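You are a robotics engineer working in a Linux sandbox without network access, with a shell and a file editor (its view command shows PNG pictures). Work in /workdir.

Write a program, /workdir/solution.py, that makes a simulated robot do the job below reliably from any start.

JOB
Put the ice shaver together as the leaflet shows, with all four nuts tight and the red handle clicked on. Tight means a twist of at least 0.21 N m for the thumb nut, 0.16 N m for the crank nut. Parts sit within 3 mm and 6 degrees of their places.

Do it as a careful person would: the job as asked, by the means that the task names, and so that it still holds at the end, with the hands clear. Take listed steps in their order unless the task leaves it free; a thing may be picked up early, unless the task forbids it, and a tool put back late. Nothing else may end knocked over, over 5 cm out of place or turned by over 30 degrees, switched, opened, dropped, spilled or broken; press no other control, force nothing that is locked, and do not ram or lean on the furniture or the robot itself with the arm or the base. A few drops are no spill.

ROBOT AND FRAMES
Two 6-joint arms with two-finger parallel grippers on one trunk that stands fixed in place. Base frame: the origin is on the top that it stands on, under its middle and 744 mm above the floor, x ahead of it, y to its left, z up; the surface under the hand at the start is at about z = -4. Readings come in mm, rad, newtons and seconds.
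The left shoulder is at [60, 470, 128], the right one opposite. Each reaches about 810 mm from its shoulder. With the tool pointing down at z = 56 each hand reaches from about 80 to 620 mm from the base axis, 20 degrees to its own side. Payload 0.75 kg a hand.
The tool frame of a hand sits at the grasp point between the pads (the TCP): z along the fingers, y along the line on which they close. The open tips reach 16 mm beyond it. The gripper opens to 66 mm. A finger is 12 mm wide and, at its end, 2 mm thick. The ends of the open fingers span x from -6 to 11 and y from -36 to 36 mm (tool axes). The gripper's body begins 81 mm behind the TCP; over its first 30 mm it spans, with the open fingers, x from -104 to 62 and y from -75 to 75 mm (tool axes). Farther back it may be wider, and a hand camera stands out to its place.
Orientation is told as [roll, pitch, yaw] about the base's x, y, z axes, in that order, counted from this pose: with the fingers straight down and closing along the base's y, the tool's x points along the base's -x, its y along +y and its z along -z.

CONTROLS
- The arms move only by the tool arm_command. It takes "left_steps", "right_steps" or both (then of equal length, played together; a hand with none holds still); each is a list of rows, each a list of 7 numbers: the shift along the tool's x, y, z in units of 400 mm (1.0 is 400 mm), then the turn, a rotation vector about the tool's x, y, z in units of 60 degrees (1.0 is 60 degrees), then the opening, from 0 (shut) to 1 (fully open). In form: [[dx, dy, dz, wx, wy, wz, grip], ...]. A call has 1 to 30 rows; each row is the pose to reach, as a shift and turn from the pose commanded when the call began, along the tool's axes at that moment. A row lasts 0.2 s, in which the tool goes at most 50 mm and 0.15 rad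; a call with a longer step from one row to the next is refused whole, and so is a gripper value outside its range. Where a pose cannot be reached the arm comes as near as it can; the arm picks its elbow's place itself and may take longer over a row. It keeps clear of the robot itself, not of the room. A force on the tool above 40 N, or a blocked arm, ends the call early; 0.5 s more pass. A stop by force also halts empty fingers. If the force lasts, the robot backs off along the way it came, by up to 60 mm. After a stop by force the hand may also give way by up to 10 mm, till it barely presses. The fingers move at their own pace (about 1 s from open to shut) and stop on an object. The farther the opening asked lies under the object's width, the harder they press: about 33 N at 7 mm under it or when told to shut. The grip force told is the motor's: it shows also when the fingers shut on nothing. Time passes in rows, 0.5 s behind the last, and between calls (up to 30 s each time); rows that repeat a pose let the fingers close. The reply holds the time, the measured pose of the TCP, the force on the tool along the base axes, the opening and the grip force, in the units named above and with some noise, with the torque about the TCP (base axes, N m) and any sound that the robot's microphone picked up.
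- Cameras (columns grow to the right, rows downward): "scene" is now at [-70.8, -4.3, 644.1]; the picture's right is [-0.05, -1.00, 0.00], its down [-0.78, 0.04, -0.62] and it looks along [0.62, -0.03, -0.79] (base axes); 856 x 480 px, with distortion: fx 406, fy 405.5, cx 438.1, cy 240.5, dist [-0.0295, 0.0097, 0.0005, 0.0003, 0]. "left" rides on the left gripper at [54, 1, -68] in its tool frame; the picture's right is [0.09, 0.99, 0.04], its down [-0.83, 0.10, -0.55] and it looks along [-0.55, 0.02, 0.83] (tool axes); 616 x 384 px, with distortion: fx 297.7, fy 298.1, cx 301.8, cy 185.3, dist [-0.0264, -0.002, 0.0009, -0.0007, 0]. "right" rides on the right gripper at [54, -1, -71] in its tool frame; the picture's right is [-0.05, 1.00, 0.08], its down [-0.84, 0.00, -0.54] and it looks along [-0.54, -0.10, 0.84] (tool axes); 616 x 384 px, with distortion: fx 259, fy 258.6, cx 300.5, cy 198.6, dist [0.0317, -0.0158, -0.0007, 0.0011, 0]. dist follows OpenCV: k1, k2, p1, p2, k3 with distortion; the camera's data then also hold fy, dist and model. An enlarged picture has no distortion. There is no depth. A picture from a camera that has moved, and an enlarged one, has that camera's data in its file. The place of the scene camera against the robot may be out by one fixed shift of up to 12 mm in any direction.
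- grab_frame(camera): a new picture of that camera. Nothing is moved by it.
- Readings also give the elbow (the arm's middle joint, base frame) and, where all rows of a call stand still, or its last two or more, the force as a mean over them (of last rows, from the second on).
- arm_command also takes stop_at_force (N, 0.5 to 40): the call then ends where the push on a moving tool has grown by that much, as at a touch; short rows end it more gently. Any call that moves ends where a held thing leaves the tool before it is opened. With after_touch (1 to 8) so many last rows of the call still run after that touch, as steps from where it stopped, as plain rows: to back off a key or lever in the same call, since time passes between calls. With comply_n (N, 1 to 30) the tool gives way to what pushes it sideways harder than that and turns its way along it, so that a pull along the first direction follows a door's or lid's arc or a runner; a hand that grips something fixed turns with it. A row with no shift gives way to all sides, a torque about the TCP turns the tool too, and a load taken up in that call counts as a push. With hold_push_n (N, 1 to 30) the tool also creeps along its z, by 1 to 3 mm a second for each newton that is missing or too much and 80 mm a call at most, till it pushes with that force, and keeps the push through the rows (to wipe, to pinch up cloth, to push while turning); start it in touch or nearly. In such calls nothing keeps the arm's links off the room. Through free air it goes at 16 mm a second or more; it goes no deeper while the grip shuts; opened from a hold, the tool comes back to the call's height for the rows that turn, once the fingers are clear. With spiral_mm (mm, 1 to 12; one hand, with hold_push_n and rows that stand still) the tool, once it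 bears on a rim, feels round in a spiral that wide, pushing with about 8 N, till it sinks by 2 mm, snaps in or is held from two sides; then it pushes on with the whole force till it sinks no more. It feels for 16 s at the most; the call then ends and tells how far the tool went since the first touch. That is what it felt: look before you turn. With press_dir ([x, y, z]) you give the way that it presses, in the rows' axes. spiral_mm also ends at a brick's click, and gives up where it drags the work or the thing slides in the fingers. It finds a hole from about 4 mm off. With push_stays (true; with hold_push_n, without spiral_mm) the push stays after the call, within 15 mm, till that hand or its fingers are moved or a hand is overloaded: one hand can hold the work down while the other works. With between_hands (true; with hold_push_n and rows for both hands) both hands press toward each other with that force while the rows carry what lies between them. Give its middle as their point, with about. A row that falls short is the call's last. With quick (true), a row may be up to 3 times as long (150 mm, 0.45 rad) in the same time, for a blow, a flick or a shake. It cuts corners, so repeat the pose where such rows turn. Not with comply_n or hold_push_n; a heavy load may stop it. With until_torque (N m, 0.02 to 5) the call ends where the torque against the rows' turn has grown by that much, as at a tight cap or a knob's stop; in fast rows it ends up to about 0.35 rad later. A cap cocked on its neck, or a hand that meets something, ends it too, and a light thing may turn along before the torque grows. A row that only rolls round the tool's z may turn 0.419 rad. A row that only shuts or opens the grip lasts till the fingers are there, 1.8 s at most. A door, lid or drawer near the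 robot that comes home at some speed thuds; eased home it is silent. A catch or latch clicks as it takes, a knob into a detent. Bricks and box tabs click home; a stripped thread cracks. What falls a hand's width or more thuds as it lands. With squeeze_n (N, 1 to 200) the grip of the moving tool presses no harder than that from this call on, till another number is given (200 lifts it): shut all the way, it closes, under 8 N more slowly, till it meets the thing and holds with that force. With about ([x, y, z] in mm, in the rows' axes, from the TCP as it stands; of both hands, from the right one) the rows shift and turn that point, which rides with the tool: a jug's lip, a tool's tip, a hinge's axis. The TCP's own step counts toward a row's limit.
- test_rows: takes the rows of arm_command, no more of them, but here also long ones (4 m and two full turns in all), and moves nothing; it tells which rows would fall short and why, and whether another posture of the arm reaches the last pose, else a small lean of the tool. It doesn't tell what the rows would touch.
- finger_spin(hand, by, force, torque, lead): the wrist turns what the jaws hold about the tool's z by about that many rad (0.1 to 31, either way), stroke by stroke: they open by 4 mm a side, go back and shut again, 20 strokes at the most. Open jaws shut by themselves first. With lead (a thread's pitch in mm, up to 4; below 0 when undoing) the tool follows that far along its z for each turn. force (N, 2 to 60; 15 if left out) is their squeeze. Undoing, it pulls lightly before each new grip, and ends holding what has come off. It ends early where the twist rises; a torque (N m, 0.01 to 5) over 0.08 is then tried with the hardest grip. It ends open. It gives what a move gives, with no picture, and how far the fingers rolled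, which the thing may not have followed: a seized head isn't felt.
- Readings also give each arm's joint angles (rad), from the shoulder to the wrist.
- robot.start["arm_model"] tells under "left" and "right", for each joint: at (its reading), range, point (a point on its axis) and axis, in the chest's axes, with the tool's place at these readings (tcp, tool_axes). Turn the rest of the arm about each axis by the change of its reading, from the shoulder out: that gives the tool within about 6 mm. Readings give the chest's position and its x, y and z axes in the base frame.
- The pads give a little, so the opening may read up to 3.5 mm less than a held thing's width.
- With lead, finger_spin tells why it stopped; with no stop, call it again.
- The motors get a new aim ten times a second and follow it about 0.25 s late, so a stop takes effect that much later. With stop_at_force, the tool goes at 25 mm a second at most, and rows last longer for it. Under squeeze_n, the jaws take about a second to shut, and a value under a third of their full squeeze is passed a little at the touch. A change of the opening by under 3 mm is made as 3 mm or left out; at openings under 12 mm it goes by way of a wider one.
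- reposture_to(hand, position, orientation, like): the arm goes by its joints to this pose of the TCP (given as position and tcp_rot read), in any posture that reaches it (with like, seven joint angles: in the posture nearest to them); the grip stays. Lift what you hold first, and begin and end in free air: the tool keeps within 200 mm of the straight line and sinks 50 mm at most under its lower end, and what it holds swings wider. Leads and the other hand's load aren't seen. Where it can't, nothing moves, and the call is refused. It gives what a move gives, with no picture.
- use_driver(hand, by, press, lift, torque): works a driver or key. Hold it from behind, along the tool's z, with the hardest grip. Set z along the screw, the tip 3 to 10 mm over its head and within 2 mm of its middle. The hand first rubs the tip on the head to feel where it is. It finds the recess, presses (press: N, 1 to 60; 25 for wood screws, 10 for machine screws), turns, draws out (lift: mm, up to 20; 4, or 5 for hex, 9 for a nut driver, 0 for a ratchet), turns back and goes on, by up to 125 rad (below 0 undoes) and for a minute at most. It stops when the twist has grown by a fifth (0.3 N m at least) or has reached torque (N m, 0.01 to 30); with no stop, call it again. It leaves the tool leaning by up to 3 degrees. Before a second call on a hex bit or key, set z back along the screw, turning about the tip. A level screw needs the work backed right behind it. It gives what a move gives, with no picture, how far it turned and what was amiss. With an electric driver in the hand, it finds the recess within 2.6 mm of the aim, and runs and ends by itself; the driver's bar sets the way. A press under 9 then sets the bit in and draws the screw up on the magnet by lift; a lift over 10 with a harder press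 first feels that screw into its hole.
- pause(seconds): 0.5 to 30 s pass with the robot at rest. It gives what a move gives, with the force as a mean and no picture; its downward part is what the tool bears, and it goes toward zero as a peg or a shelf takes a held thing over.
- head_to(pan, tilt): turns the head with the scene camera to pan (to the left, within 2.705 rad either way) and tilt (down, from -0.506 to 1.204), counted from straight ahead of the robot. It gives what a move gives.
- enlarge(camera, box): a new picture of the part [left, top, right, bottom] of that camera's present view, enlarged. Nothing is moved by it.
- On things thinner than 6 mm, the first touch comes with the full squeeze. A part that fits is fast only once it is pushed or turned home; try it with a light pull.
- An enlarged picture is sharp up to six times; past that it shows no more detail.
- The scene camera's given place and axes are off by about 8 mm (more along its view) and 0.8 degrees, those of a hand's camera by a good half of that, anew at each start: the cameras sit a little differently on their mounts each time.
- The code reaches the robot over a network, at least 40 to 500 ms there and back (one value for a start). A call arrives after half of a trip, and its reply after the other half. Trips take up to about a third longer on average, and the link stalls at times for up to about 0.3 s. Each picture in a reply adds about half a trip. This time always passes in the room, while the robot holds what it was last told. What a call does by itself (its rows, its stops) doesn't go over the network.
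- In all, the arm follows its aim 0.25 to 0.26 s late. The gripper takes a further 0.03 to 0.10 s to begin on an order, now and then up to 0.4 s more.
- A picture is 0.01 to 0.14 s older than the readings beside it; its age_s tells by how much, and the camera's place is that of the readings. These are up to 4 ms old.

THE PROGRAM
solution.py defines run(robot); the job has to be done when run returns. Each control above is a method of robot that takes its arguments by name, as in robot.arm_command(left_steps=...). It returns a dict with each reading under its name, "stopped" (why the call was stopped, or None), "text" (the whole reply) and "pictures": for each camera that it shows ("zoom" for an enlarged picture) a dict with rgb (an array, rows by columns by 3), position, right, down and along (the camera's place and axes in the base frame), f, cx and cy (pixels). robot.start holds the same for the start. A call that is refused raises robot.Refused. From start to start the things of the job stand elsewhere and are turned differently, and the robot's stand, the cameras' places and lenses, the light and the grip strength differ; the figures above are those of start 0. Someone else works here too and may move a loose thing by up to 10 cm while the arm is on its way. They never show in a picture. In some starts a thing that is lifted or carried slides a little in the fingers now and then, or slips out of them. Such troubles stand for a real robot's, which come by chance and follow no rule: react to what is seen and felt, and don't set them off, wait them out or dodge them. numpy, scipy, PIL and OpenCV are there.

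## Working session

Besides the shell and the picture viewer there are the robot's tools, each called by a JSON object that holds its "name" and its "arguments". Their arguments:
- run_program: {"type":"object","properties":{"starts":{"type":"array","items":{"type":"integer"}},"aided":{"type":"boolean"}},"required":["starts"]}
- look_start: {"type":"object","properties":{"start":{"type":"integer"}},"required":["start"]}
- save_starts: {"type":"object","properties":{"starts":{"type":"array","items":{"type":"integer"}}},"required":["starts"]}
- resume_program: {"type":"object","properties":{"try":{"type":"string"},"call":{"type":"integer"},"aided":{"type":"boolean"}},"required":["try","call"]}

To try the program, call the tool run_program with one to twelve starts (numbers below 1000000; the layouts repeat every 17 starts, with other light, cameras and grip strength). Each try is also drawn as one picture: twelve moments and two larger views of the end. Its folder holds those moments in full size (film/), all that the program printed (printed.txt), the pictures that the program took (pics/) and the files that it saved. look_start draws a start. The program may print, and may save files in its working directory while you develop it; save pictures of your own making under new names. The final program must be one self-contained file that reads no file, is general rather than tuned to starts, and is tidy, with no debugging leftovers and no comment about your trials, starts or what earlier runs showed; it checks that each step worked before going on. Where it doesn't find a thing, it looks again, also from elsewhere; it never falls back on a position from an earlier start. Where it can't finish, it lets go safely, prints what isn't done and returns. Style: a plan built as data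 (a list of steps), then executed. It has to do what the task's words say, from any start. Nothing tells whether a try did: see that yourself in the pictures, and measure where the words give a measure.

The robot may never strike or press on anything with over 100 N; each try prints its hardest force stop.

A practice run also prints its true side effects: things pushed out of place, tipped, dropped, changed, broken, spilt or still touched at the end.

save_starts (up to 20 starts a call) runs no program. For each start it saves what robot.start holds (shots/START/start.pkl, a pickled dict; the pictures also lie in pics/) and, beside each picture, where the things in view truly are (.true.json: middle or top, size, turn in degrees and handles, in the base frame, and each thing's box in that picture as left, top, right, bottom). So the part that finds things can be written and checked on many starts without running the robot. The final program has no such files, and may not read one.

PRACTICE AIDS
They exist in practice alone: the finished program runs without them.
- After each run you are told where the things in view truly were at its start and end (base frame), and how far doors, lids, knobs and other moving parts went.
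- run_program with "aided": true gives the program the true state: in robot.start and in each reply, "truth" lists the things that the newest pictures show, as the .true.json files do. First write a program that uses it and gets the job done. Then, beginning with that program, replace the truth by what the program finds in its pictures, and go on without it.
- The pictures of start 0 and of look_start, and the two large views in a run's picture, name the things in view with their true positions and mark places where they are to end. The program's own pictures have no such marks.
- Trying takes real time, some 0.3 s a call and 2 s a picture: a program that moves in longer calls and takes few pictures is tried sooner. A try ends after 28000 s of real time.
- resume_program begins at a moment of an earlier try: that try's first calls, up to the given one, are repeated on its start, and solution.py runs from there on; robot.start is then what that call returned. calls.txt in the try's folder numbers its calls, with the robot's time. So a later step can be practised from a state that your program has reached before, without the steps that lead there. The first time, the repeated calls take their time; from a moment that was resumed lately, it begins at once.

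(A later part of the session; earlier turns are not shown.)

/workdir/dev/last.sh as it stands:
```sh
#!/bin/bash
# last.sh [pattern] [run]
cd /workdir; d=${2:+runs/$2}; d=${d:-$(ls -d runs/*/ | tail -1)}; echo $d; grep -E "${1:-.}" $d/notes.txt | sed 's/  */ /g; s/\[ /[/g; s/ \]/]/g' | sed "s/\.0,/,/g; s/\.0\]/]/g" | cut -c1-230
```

```bash
cd /workdir && dev/last.sh '^\*|^[^ ]|File|STATE|felt|at handle|pinched|\] crank' | tr -d "'"; dev/last.sh inspect | sed 's/.*\] \[//; s/\].*//' | tr '\n' '|'
```

```text
runs/046_start16/
* [1314] fit crank[-0.4 -0.2 -0.1 0.3 0.3 -2.1]
 [1314] crank [0.55 0.32] 135.87 2.86 [(nk arm, 357, -53, 135, 4, [189, 223])]
* [1317] fit crank[-0.2 -0.1 -0.2 0.4 0.1 -2.]
 [1317] crank [0.62 0.31] 135.88 2.9 [(nk arm, 357, -53, 135, 4, [189, 223])]
 [1318] at handle [2.46 -0.32 1.02]
 [1319] at handle [1.71 0.25 -1.24]
* [1321] !! arm_command [heard: snap]
 [1321] pinched 50.2 23.2
 [1321] === STATE click the handle on t 1586.6 cpu 5
 [1459] felt 1.64 0.04 0.1 0.0 -2.8 (-64, 129, 137, [1, 3, 1])
 [1461] felt 1.54 0.08 0.1 0.0 -2.4 (-69, 128, 137, [1, 3, 1])
 [1463] felt 1.44 0.09 0.1 0.0 -3.1 (-75, 128, 137, [1, 3, 1])
 [1465] felt 1.34 0.02 0.1 0.0 -2.6 (-79, 127, 137, [1, 3, 1])
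 [1467] felt 1.24 0.08 0.1 0.0 -1.5 (-85, 127, 137, [1, 3, 1])
 [1469] felt 1.14 0.04 0.1 0.0 -3.2 (-89, 126, 137, [2, 3, 1])
 [1471] felt 1.04 0.06 0.1 0.0 -2.8 (-95, 126, 137, [2, 3, 1])
 [1473] felt 0.94 0.01 0.1 0.0 -2.7 (-100, 125, 137, [1, 3, 1])
 [1475] felt 0.84 0.03 0.1 0.0 -2.4 (-105, 125, 137, [2, 3, 1])
 [1477] felt 0.74 0.02 0.1 0.0 -2.1 (-111, 125, 137, [2, 3, 1])
 [1479] felt 0.64 0.07 0.1 0.0 -2.3 (-115, 124, 137, [2, 3, 1])
 [1481] felt 0.54 0.04 0.1 0.0 -2.2 (-121, 124, 137, [2, 3, 1])
 [1483] felt 0.44 0.06 0.1 0.0 -1.5 (-126, 123, 137, [2, 3, 1])
 [1485] felt 0.34 0.04 0.1 0.0 -1.3 (-131, 123, 137, [2, 3, 1])
 [1487] felt 0.24 0.08 0.1 0.0 -2.0 (-137, 123, 137, [1, 3, 1])
 [1489] felt 0.14 0.08 0.1 0.0 -2.9 (-142, 122, 137, [2, 3, 1])
 [1491] felt 0.04 0.02 0.1 0.0 -2.1 (-147, 122, 137, [1, 3, 1])
 [1493] felt -0.06 0.02 0.1 0.0 -2.1 (-152, 121, 137, [2, 3, 1])
 [1506] felt 1.64 0.04 0.1 0.0 -2.7 (-155, 119, 137, [2, 3, 1])
 [1508] felt 1.54 0.06 0.1 0.0 -2.2 (-159, 117, 137, [2, 3, 1])
 [1510] felt 1.44 0.04 0.1 0.0 -2.2 (-162, 114, 137, [2, 3, 1])
 [1512] felt 1.34 0.03 0.1 0.0 -2.2 (-164, 111, 137, [2, 3, 1])
 [1514] felt 1.24 0.01 0.1 0.0 -2.3 (-167, 108, 137, [2, 3, 1])
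 [1516] felt 1.14 0.07 0.1 0.0 -2.9 (-171, 106, 137, [2, 3, 1])
 [1518] felt 1.04 0.07 0.1 0.0 -3.4 (-176, 106, 137, [2, 3, 1])
 [1520] felt 0.94 0.03 0.1 0.0 -3.2 (179, 105, 137, [1, 3, 1])
 [1522] felt 0.84 0.04 0.1 0.0 -2.3 (174, 104, 137, [1, 3, 1])
 [1524] felt 0.74 0.01 0.1 0.0 -2.4 (168, 104, 137, [2, 3, 1])
 [1526] felt 0.64 0.01 0.1 0.0 -2.0 (163, 103, 137, [1, 3, 1])
 [1528] felt 0.54 0.02 0.1 0.0 -1.9 (158, 103, 137, [1, 3, 1])
 [1530] felt 0.44 0.03 0.1 0.0 -3.0 (153, 102, 137, [1, 3, 1])
 [1532] felt 0.34 0.01 0.1 0.0 -2.2 (147, 102, 137, [1, 3, 1])
 [1534] felt 0.24 0.05 0.1 0.0 -2.3 (142, 101, 137, [1, 3, 1])
 [1536] felt 0.14 0.03 0.1 0.0 -1.8 (136, 101, 137, [2, 3, 1])
 [1538] felt 0.04 0.07 0.1 0.0 -1.3 (132, 100, 137, [2, 3, 1])
 [1540] felt -0.06 0.04 0.1 0.0 -2.3 (126, 100, 137, [2, 3, 1])
 [1553] felt 1.64 0.04 0.12 0.0 -2.5 (121, 101, 137, [2, 3, 1])
 [1555] felt 1.54 0.02 0.12 0.0 -2.3 (118, 98, 137, [2, 3, 1])
 [1557] felt 1.44 0.05 0.12 0.0 -1.4 (114, 97, 137, [1, 3, 1])
 [1559] felt 1.34 0.0 0.12 0.0 -2.9 (109, 96, 137, [2, 3, 1])
 [1561] felt 1.24 0.04 0.12 0.0 -2.6 (104, 96, 137, [2, 3, 1])
 [1563] felt 1.14 0.03 0.12 0.0 -2.5 (98, 96, 137, [2, 3, 1])
 [1565] felt 1.04 0.03 0.12 0.0 -2.0 (93, 95, 137, [2, 3, 1])
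 [1567] felt 0.94 0.07 0.12 0.0 -2.9 (88, 95, 137, [2, 3, 1])
 [1569] felt 0.84 0.05 0.12 0.0 -3.2 (82, 95, 137, [2, 3, 1])
 [1571] felt 0.74 0.08 0.12 0.0 -2.5 (76, 95, 137, [2, 3, 1])
 [1573] felt 0.64 0.05 0.12 0.0 -1.5 (72, 94, 137, [2, 3, 1])
 [1575] felt 0.54 0.03 0.12 0.0 -3.4 (66, 94, 137, [2, 3, 1])
 [1577] felt 0.44 0.06 0.12 0.0 -3.1 (61, 93, 137, [2, 3, 1])
 [1579] felt 0.34 0.04 0.12 0.0 -2.2 (56, 93, 137, [1, 3, 1])
 [1581] felt 0.24 0.06 0.12 0.0 -1.8 (50, 93, 137, [1, 3, 1])
 [1583] felt 0.14 0.09 0.12 0.0 -2.3 (45, 93, 137, [1, 3, 1])
 [1585] felt 0.04 0.05 0.12 0.0 -2.2 (40, 92, 137, [1, 3, 1])
 [1587] felt -0.06 0.06 0.12 0.0 -2.6 (34, 92, 137, [1, 3, 1])
 [1600] felt 1.64 0.05 0.11 0.0 -3.3 (29, 92, 137, [2, 3, 1])
 [1602] felt 1.54 0.07 0.11 0.0 -2.5 (25, 91, 137, [2, 3, 1])
 [1604] felt 1.44 0.03 0.11 0.0 -2.2 (19, 91, 137, [2, 3, 1])
 [1606] felt 1.34 0.05 0.11 0.0 -3.0 (13, 91, 137, [2, 3, 1])
 [1608] felt 1.24 0.02 0.11 0.0 -3.5 (9, 90, 137, [1, 3, 1])
 [1610] felt 1.14 0.06 0.11 0.0 -3.2 (3, 90, 137, [2, 3, 1])
 [1612] felt 1.04 0.04 0.11 0.0 -2.6 (-2, 89, 137, [2, 3, 1])
 [1614] felt 0.94 0.03 0.11 0.0 -3.2 (-7, 89, 137, [2, 3, 1])
 [1616] felt 0.84 0.05 0.11 0.0 -3.2 (-13, 89, 137, [2, 3, 1])
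 [1618] felt 0.74 0.01 0.11 0.0 -2.2 (-18, 88, 137, [2, 3, 1])
 [1620] felt 0.64 0.03 0.11 0.0 -1.4 (-24, 88, 137, [2, 3, 2])
 [1622] felt 0.54 0.03 0.11 0.0 -2.5 (-28, 87, 137, [2, 3, 1])
 [1624] felt 0.44 -0.0 0.11 0.0 -3.5 (-33, 86, 137, [2, 3, 1])
 [1626] felt 0.34 0.05 0.11 0.0 -2.5 (-38, 85, 137, [2, 3, 1])
 [1628] felt 0.24 0.01 0.11 0.0 -3.2 (-43, 84, 137, [1, 3, 1])
 [1630] felt 0.14 0.04 0.11 0.0 -2.6 (-48, 84, 137, [2, 3, 1])
 [1632] felt 0.04 0.02 0.11 0.0 -2.7 (-53, 83, 137, [2, 3, 1])
 [1634] felt -0.06 -0.01 0.11 0.0 -2.1 (-59, 83, 137, [2, 3, 1])
 [1647] felt 1.64 0.04 0.12 0.0 -2.7 (-60, 79, 137, [1, 3, 1])
 [1649] felt 1.54 0.01 0.12 0.0 -3.3 (-66, 79, 137, [1, 3, 1])
 [1651] felt 1.44 0.04 0.12 0.0 -2.2 (-71, 78, 137, [1, 3, 1])
 [1653] felt 1.34 0.02 0.12 0.0 -2.8 (-77, 78, 137, [1, 3, 1])
 [1655] felt 1.24 0.06 0.12 0.0 -2.9 (-82, 78, 137, [1, 3, 1])
 [1657] felt 1.14 0.01 0.12 0.0 -2.5 (-87, 77, 137, [1, 3, 1])
 [1659] felt 1.04 0.03 0.12 0.0 -2.7 (-92, 76, 137, [1, 3, 1])
 [1661] felt 0.94 0.06 0.12 0.0 -3.5 (-97, 76, 137, [2, 3, 1])
 [1663] felt 0.84 -0.02 0.12 0.0 -2.1 (-102, 75, 137, [1, 3, 1])
 [1665] felt 0.74 0.03 0.12 0.0 -3.1 (-106, 73, 137, [1, 3, 1])
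 [1667] felt 0.64 0.03 0.12 0.0 -2.8 (-112, 73, 137, [1, 3, 1])
 [1669] felt 0.54 0.03 0.12 0.0 -2.9 (-117, 72, 137, [1, 3, 1])
 [1671] felt 0.44 -0.01 0.12 0.0 -1.9 (-122, 71, 137, [2, 3, 1])
 [1673] felt 0.34 -0.04 0.12 0.0 -2.9 (-125, 69, 137, [2, 3, 1])
 [1675] felt 0.24 0.05 0.12 0.0 -3.3 (-130, 68, 137, [1, 3, 1])
 [1677] felt 0.14 0.03 0.12 0.0 -2.6 (-135, 67, 137, [1, 3, 1])
 [1679] felt 0.04 0.06 0.12 0.0 -2.2 (-141, 67, 137, [2, 3, 1])
 [1681] felt -0.06 0.01 0.12 0.0 -1.6 (-146, 67, 137, [2, 3, 1])
 [1694] felt 1.64 0.02 0.1 0.0 -2.1 (-148, 64, 137, [2, 3, 1])
 [1696] felt 1.54 0.06 0.1 0.0 -3.3 (-153, 63, 137, [2, 3, 1])
 [1698] felt 1.44 0.06 0.1 0.0 -3.3 (-159, 63, 137, [2, 3, 1])
 [1700] felt 1.34 0.08 0.1 0.0 -2.4 (-164, 63, 137, [1, 3, 1])
 [1702] felt 1.24 0.06 0.1 0.0 -1.9 (-169, 62, 137, [2, 3, 1])
 [1704] felt 1.14 0.05 0.1 0.0 -2.3 (-175, 62, 137, [2, 3, 1])
 [1706] felt 1.04 0.08 0.1 0.0 -1.9 (-180, 62, 137, [2, 3, 1])
 [1708] felt 0.94 0.06 0.1 0.0 -2.5 (174, 62, 137, [2, 3, 1])
 [1710] felt 0.84 0.05 0.1 0.0 -2.9 (170, 60, 136, [1, 3, 1])
 [1712] felt 0.74 0.02 0.1 0.0 -1.7 (167, 58, 136, [2, 3, 2])
 [1714] felt 0.64 0.04 0.1 0.0 -1.8 (163, 56, 136, [2, 3, 1])
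 [1716] felt 0.54 0.01 0.1 0.0 -2.1 (163, 50, 136, [2, 3, 1])
 [1718] felt 0.44 0.06 0.1 0.0 -2.7 (163, 45, 136, [2, 3, 1])
 [1720] felt 0.34 0.04 0.1 0.0 -2.6 (160, 42, 136, [2, 3, 1])
 [1722] felt 0.24 0.05 0.1 0.0 -2.2 (155, 41, 136, [2, 3, 1])
 [1724] felt 0.14 0.06 0.1 0.0 -2.0 (151, 40, 136, [1, 3, 1])
 [1726] felt 0.04 0.06 0.1 0.0 -2.1 (145, 40, 136, [2, 3, 1])
 [1728] felt -0.06 0.05 0.1 0.0 -2.1 (142, 37, 136, [1, 3, 1])
 [1742] felt 1.64 0.02 0.1 0.0 -2.7 (142, 32, 136, [2, 3, 1])
 [1744] felt 1.54 0.03 0.1 0.0 -2.6 (142, 27, 136, [2, 3, 1])
 [1746] felt 1.44 0.03 0.1 0.0 -3.0 (142, 21, 136, [2, 3, 1])
 [1748] felt 1.34 0.03 0.1 0.0 -2.8 (140, 17, 136, [1, 3, 1])
 [1750] felt 1.24 0.03 0.1 0.0 -2.6 (136, 16, 136, [1, 3, 1])
 [1752] felt 1.14 0.07 0.1 0.0 -1.7 (130, 16, 136, [2, 3, 1])
 [1754] felt 1.04 0.04 0.1 0.0 -2.4 (124, 16, 136, [1, 3, 1])
 [1756] felt 0.94 0.03 0.1 0.0 -3.4 (119, 15, 136, [1, 3, 1])
 [1758] felt 0.84 0.04 0.1 0.0 -2.0 (114, 15, 136, [2, 3, 1])
 [1760] felt 0.74 0.05 0.1 0.0 -2.9 (109, 14, 136, [2, 3, 1])
 [1762] felt 0.64 0.09 0.1 0.0 -2.9 (103, 14, 136, [1, 3, 1])
 [1764] felt 0.54 0.01 0.1 0.0 -2.1 (98, 13, 136, [1, 3, 1])
 [1766] felt 0.44 0.04 0.1 0.0 -2.2 (94, 12, 136, [1, 3, 1])
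 [1768] felt 0.34 0.03 0.1 0.0 -2.4 (92, 8, 136, [1, 3, 1])
 [1770] felt 0.24 0.04 0.1 0.0 -2.4 (88, 6, 136, [1, 3, 1])
 [1772] felt 0.14 0.06 0.1 0.0 -2.2 (83, 5, 136, [1, 3, 1])
 [1774] felt 0.04 0.11 0.1 0.0 -1.7 (80, 2, 136, [2, 3, 1])
 [1777] felt -0.06 0.01 0.1 0.5 0.6 (80, -3, 136, [1, 3, 1])
 [1791] felt 1.64 0.07 0.1 0.5 1.5 (80, -8, 137, [2, 3, 1])
 [1793] felt 1.54 0.05 0.1 0.5 0.9 (79, -12, 136, [2, 3, 1])
 [1795] felt 1.44 0.06 0.1 0.5 0.6 (74, -13, 136, [2, 3, 1])
 [1797] felt 1.34 0.02 0.1 0.5 1.0 (70, -15, 136, [2, 3, 1])
 [1799] felt 1.24 0.08 0.1 0.5 0.6 (68, -18, 136, [2, 3, 1])
 [1801] felt 1.14 0.12 0.1 0.5 1.6 (62, -18, 136, [2, 3, 1])
 [1804] felt 1.04 0.09 0.1 1.0 3.3 (57, -18, 136, [2, 3, 1])
 [1806] felt 0.94 0.1 0.1 1.0 3.4 (51, -18, 136, [2, 3, 1])
 [1808] felt 0.84 0.04 0.1 1.0 3.4 (48, -20, 135, [2, 3, 1])
 [1810] felt 0.74 0.04 0.1 1.0 1.9 (44, -22, 135, [2, 3, 0])
 [1812] felt 0.64 0.08 0.1 1.0 2.4 (38, -22, 135, [2, 3, 0])
 [1814] felt 0.54 0.09 0.1 1.0 2.6 (34, -23, 135, [2, 3, 0])
 [1816] felt 0.44 0.06 0.1 1.0 2.0 (28, -23, 135, [2, 3, 0])
 [1818] felt 0.34 0.11 0.1 1.0 2.7 (23, -23, 135, [2, 3, 0])
 [1821] felt 0.24 0.11 0.1 1.5 3.0 (17, -23, 135, [2, 3, 0])
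 [1824] felt 0.14 0.11 0.1 2.0 5.7 (11, -23, 135, [2, 3, 0])
 [1827] felt 0.04 0.05 0.1 2.5 3.3 (6, -23, 136, [2, 3, 0])
 [1829] felt -0.06 0.05 0.1 2.5 4.2 (0, -23, 136, [2, 3, 0])
 [1843] felt 1.64 0.12 0.11 2.5 4.0 (-4, -24, 136, [2, 3, 0])
 [1846] felt 1.54 0.11 0.11 3.0 5.2 (-10, -24, 136, [2, 3, 0])
 [1849] felt 1.44 0.16 0.11 3.5 5.9 (-15, -24, 136, [2, 3, 0])
 [1852] felt 1.35 0.29 0.11 4.0 6.6 (-19, -25, 135, [2, 3, 0])
 [1855] felt 1.31 0.27 0.11 4.5 5.8 (-19, -26, 135, [2, 3, 0])
 [1858] felt 1.26 0.2 0.11 5.0 5.1 (-19, -26, 135, [2, 3, 0])
 [1861] felt 1.19 0.17 0.11 5.5 4.8 (-19, -28, 134, [2, 3, 0])
 [1864] felt 1.1 0.21 0.11 6.0 5.0 (-19, -29, 134, [2, 3, 0])
 [1867] felt 1.04 0.29 0.11 6.5 5.6 (-21, -29, 134, [2, 3, 0])
 [1870] felt 0.99 0.27 0.11 7.0 4.8 (-21, -30, 134, [2, 3, 0])
 [1873] felt 0.94 0.28 0.11 7.5 6.2 (-22, -31, 134, [2, 3, 0])
 [1876] felt 0.9 0.36 0.11 8.0 6.1 (-23, -32, 133, [2, 3, 0])
 [1879] felt 0.87 0.38 0.11 8.5 7.9 (-24, -33, 133, [2, 3, 0])
 [1882] felt 0.84 0.33 0.11 9.0 7.8 (-24, -34, 133, [2, 3, 0])
 [1885] felt 0.81 0.29 0.11 9.5 8.6 (-24, -36, 133, [2, 3, 0])
 [1888] felt 0.77 0.28 0.11 10.0 8.1 (-24, -37, 132, [2, 3, 0])
 [1891] felt 0.72 0.36 0.11 10.5 8.6 (-26, -38, 132, [2, 3, 0])
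 [1894] felt 0.69 0.43 0.11 11.0 8.4 (-25, -40, 132, [2, 3, 0])
 [1904] crank [0.47 0.4 0.57] 132.49 2.91 [(nk arm, 360, -52, 132, 3, [190, 223])]
 [1908] === STATE tighten the crank nut t 2107.6 cpu 40
* [1918] end head [0.65] 0.46
* [1918] end crank [0.58] 2.86
* [1918] end crank nut [0.58] 1.59
* [1918] end handle [0.6] 3.19
 [1918] === STATE take the hands clear and look the shaver over t 2126.8 cpu 41
runs/046_start16/|-0.71 1.12 5.8|-0.51 1.34 5.43|0.29 1.72 4.95|0.29 1.76 4.64|0.49 2.19 4.32|0.59 1.77 3.77|0.7 1.66 3.55|0.77 1.9 3.3|0.78 1.91 2.93|0.71 2.11 2.71|0.93 2.21 2.2|0.95 2.21 1.84|0.99 2.2 1.52|1.19 2.07 1.34|0.9 1.93 1.06|0.99 2.25 0.79|0.66 1.98 0.27|0.82 2.33 0.39|0.88 2.19 -0.5|1.04 2.38 -0.9|1.01 2.44 -0.91|0.74 2.23 -1.16|0.9 2.59 -1.59|0.38 2.23 -0.33|-0.81 1.22 0.37|
```

```bash
cd /workdir; ls; wc -l src/*; cat dev/build.sh; cat exp/harness.py; cat exp/r.py; cat dev/last.sh; cat dev/sub.py
```

```text
dev
exp
old
pics
runs
shots
solution.py
src
start0
   97 src/10_geometry.py
  135 src/20_shapes.py
   90 src/25_parts.py
  248 src/30_vision.py
  343 src/40_arms.py
  169 src/50_bench.py
  240 src/60_cell.py
  591 src/70_fitter.py
   74 src/80_plan.py
 1987 total
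#!/bin/bash
# build.sh [extra files]: solution.py from src plus development additions
cd /workdir; cat src/*.py "$@" > solution.py; python3 -c "compile(open('/workdir/solution.py').read(),'s','exec')"
import pickle, time, os, traceback
np.set_printoptions(precision=2, suppress=True, linewidth=220)
DEG = np.array([1, 1, 1, 57.3, 57.3, 57.3])
CALLS = [0]
def note(loud, *a): print('*' if loud else ' ', f'[{CALLS[0]}]', *[round(float(x), 2) if isinstance(x, float) else x for x in a], file=open('notes.txt', 'a'))
def shown(views, traces, loose):
    ims = []
    for v in views:
        im = v.rgb.clip(0, 255).astype(np.uint8); k = 500 / im.shape[0]; im = cv2.resize(im, None, fx=k, fy=k)
        for (w, b), t in traces.items():
            if w is v:
                for u, m in zip(t.u, t.match):
                    cv2.circle(im, tuple(np.rint(((u + .5) * k - .5) * 8).astype(int).tolist()), 7, (0, 255, 0) if m > .3 else (255, 0, 255), -1, cv2.LINE_AA, 3)
        ims.append(im)
    cv2.imwrite(f'o{CALLS[0]:04d}.jpg', np.hstack(ims)[..., ::-1], [cv2.IMWRITE_JPEG_QUALITY, 75])
    big = [l for l in loose if np.abs(step_between(l.mean, l.frame.T) * DEG).max() > 2]
    if big: note(True, '  fit', ' '.join(f"{getattr(l.frame, 'side', getattr(l.frame, 'kind', 'pinch'))}{(step_between(l.mean, l.frame.T) * DEG).round(1)}" for l in big))
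class Proxy:
    def __init__(s, robot): s.robot = robot; s.start = robot.start; s.Refused = robot.Refused; s.truth = None
    def __getattr__(s, name):
        def call(**k):
            CALLS[0] += 1
            r = getattr(s.robot, name)(**k)
            if r.get('truth'): s.truth = r['truth']; print(CALLS[0], [(t['name'][-9:], *t['centre'][:2], t['yaw'], t['tilt'], t['foot_top_z']) for t in s.truth], file=open('truth.txt', 'a'))
            text = r.get('text', '')
            lines = [l for l in text.split('\n') if l and not l.startswith(('left_', 'right_', 'chest', 'head', 't:')) and 'joints allow' not in l]
            if name in ('grab_frame', 'enlarge'): lines = [l for l in lines if 'sound' in l or 'heard' in l]
            if lines: note(True, '!!', name, lines)
            return r
        return call
def keep(job, name):
    class P(pickle.Pickler):
        def persistent_id(s, o):
            if isinstance(o, Proxy): return ('robot', '')
            if isinstance(o, type) and globals().get(o.__name__) is o: return ('class', o.__name__)
            if isinstance(o, Shape):
                for k, v in SHAPES.items():
                    if v is o: return ('shape', k)
            if isinstance(o, Looks): return ('looks', [k for k, v in LOOKS.items() if v is o][0])
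            if isinstance(o, Place): return ('place', (o.kind, o.at))
            if isinstance(o, np.ndarray) and o.size > 100000: return ('none', '')
    P(open(f'state{CALLS[0]}.pkl', 'wb')).dump(job); note(False, '=== STATE', name, 't', max(h.reply['t'] for h in job.hands), 'cpu', round(time.process_time()))
def restore(robot, path):
    class U(pickle.Unpickler):
        def persistent_load(s, p): return {'robot': lambda: robot, 'none': lambda: None, 'class': lambda: globals()[p[1]], 'shape': lambda: SHAPES[p[1]], 'looks': lambda: LOOKS[p[1]],
            'place': lambda: [t.arguments[0] for t in PLAN if t.arguments and t.arguments[0][:2] == p[1]][0]}[p[0]]()
    CALLS[0] = int(path.split('state')[-1][:-4])
    return U(open(path, 'rb')).load()

_send = Hand.send
def send(s, aims, **o):
    q0, a0 = s.q, s.aim
    try: _send(s, aims, **o)
    finally: print(CALLS[0], s.side, len(aims), 'tip', carry(s.T, FINGERTIP).round(1), 'q', s.q, 'lag', ((s.aim - s.q) * 1000).round(0), 'F', s.force, s.torque, s.width, 't', s.reply['t'], traceback.extract_stack()[-2].name, file=open('moves.txt', 'a'))
Hand.send = send
def tr(robot,*names): return [(t['name'][-6:], *t['centre'][:2], t['yaw'], t['tilt'], t['foot_top_z']) for t in robot.truth or [] if any(n in t['name'] for n in names)]
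def rel(hand):
    if not hand.robot.truth: return ''
    hand.view(); t={x['name']:x for x in hand.robot.truth}
    g=lambda n,k: t[n][k] if n in t else np.nan
    return ((g('crank nut','yaw')-g('spiked pusher','yaw')+180)%360-180, g('spiked pusher','yaw'), g('crank arm','yaw'), [g(n,'tilt') for n in ('spiked pusher','crank arm','ice chamber')])
_run = run
def run(robot):
    try: _run(Proxy(robot))
    except Exception: note(True, 'CRASH', traceback.format_exc()[-600:])
def resume(robot, path, first, last=None, recover=False, fix=None):
    robot = Proxy(robot); F = restore(robot, '/workdir/runs/' + path)
    names = [s.name for s in PLAN]; at = lambda w: next(i for i, n in enumerate(names) if w in n)
    try:
        if fix: fix(F)
        if recover: F.recover(False)
        for step in PLAN[at(first):at(last) + 1 if last else None]:
            if not attempt(F, step): break
    except Exception: note(True, 'CRASH', traceback.format_exc()[-600:])
    return F
TRIES=2
def run(robot):
    def fix(F):
        F.pinch,F.snaps=None,0
        for h in F.hands: h.snaps=0
    resume(robot,'041_start16/state1303.pkl','click',fix=fix)
#!/bin/bash
# last.sh [pattern] [run]
cd /workdir; d=${2:+runs/$2}; d=${d:-$(ls -d runs/*/ | tail -1)}; echo $d; grep -E "${1:-.}" $d/notes.txt | sed 's/  */ /g; s/\[ /[/g; s/ \]/]/g' | sed "s/\.0,/,/g; s/\.0\]/]/g" | cut -c1-230
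def sub(p,*pairs):
    import glob
    p=glob.glob('/workdir/src/'+p+'*')[0] if '/' not in p else p
    s=open(p).read()
    for a,b in pairs:
        assert a in s,a; s=s.replace(a,b)
    open(p,'w').write(s)
def cut(p,a,b,new):
    import glob
    p=glob.glob('/workdir/src/'+p+'*')[0] if '/' not in p else p
    s=open(p).read(); i=s.index(a); j=s.index(b,i+1) if b else len(s)
    open(p,'w').write(s[:i]+new+s[j:])
```

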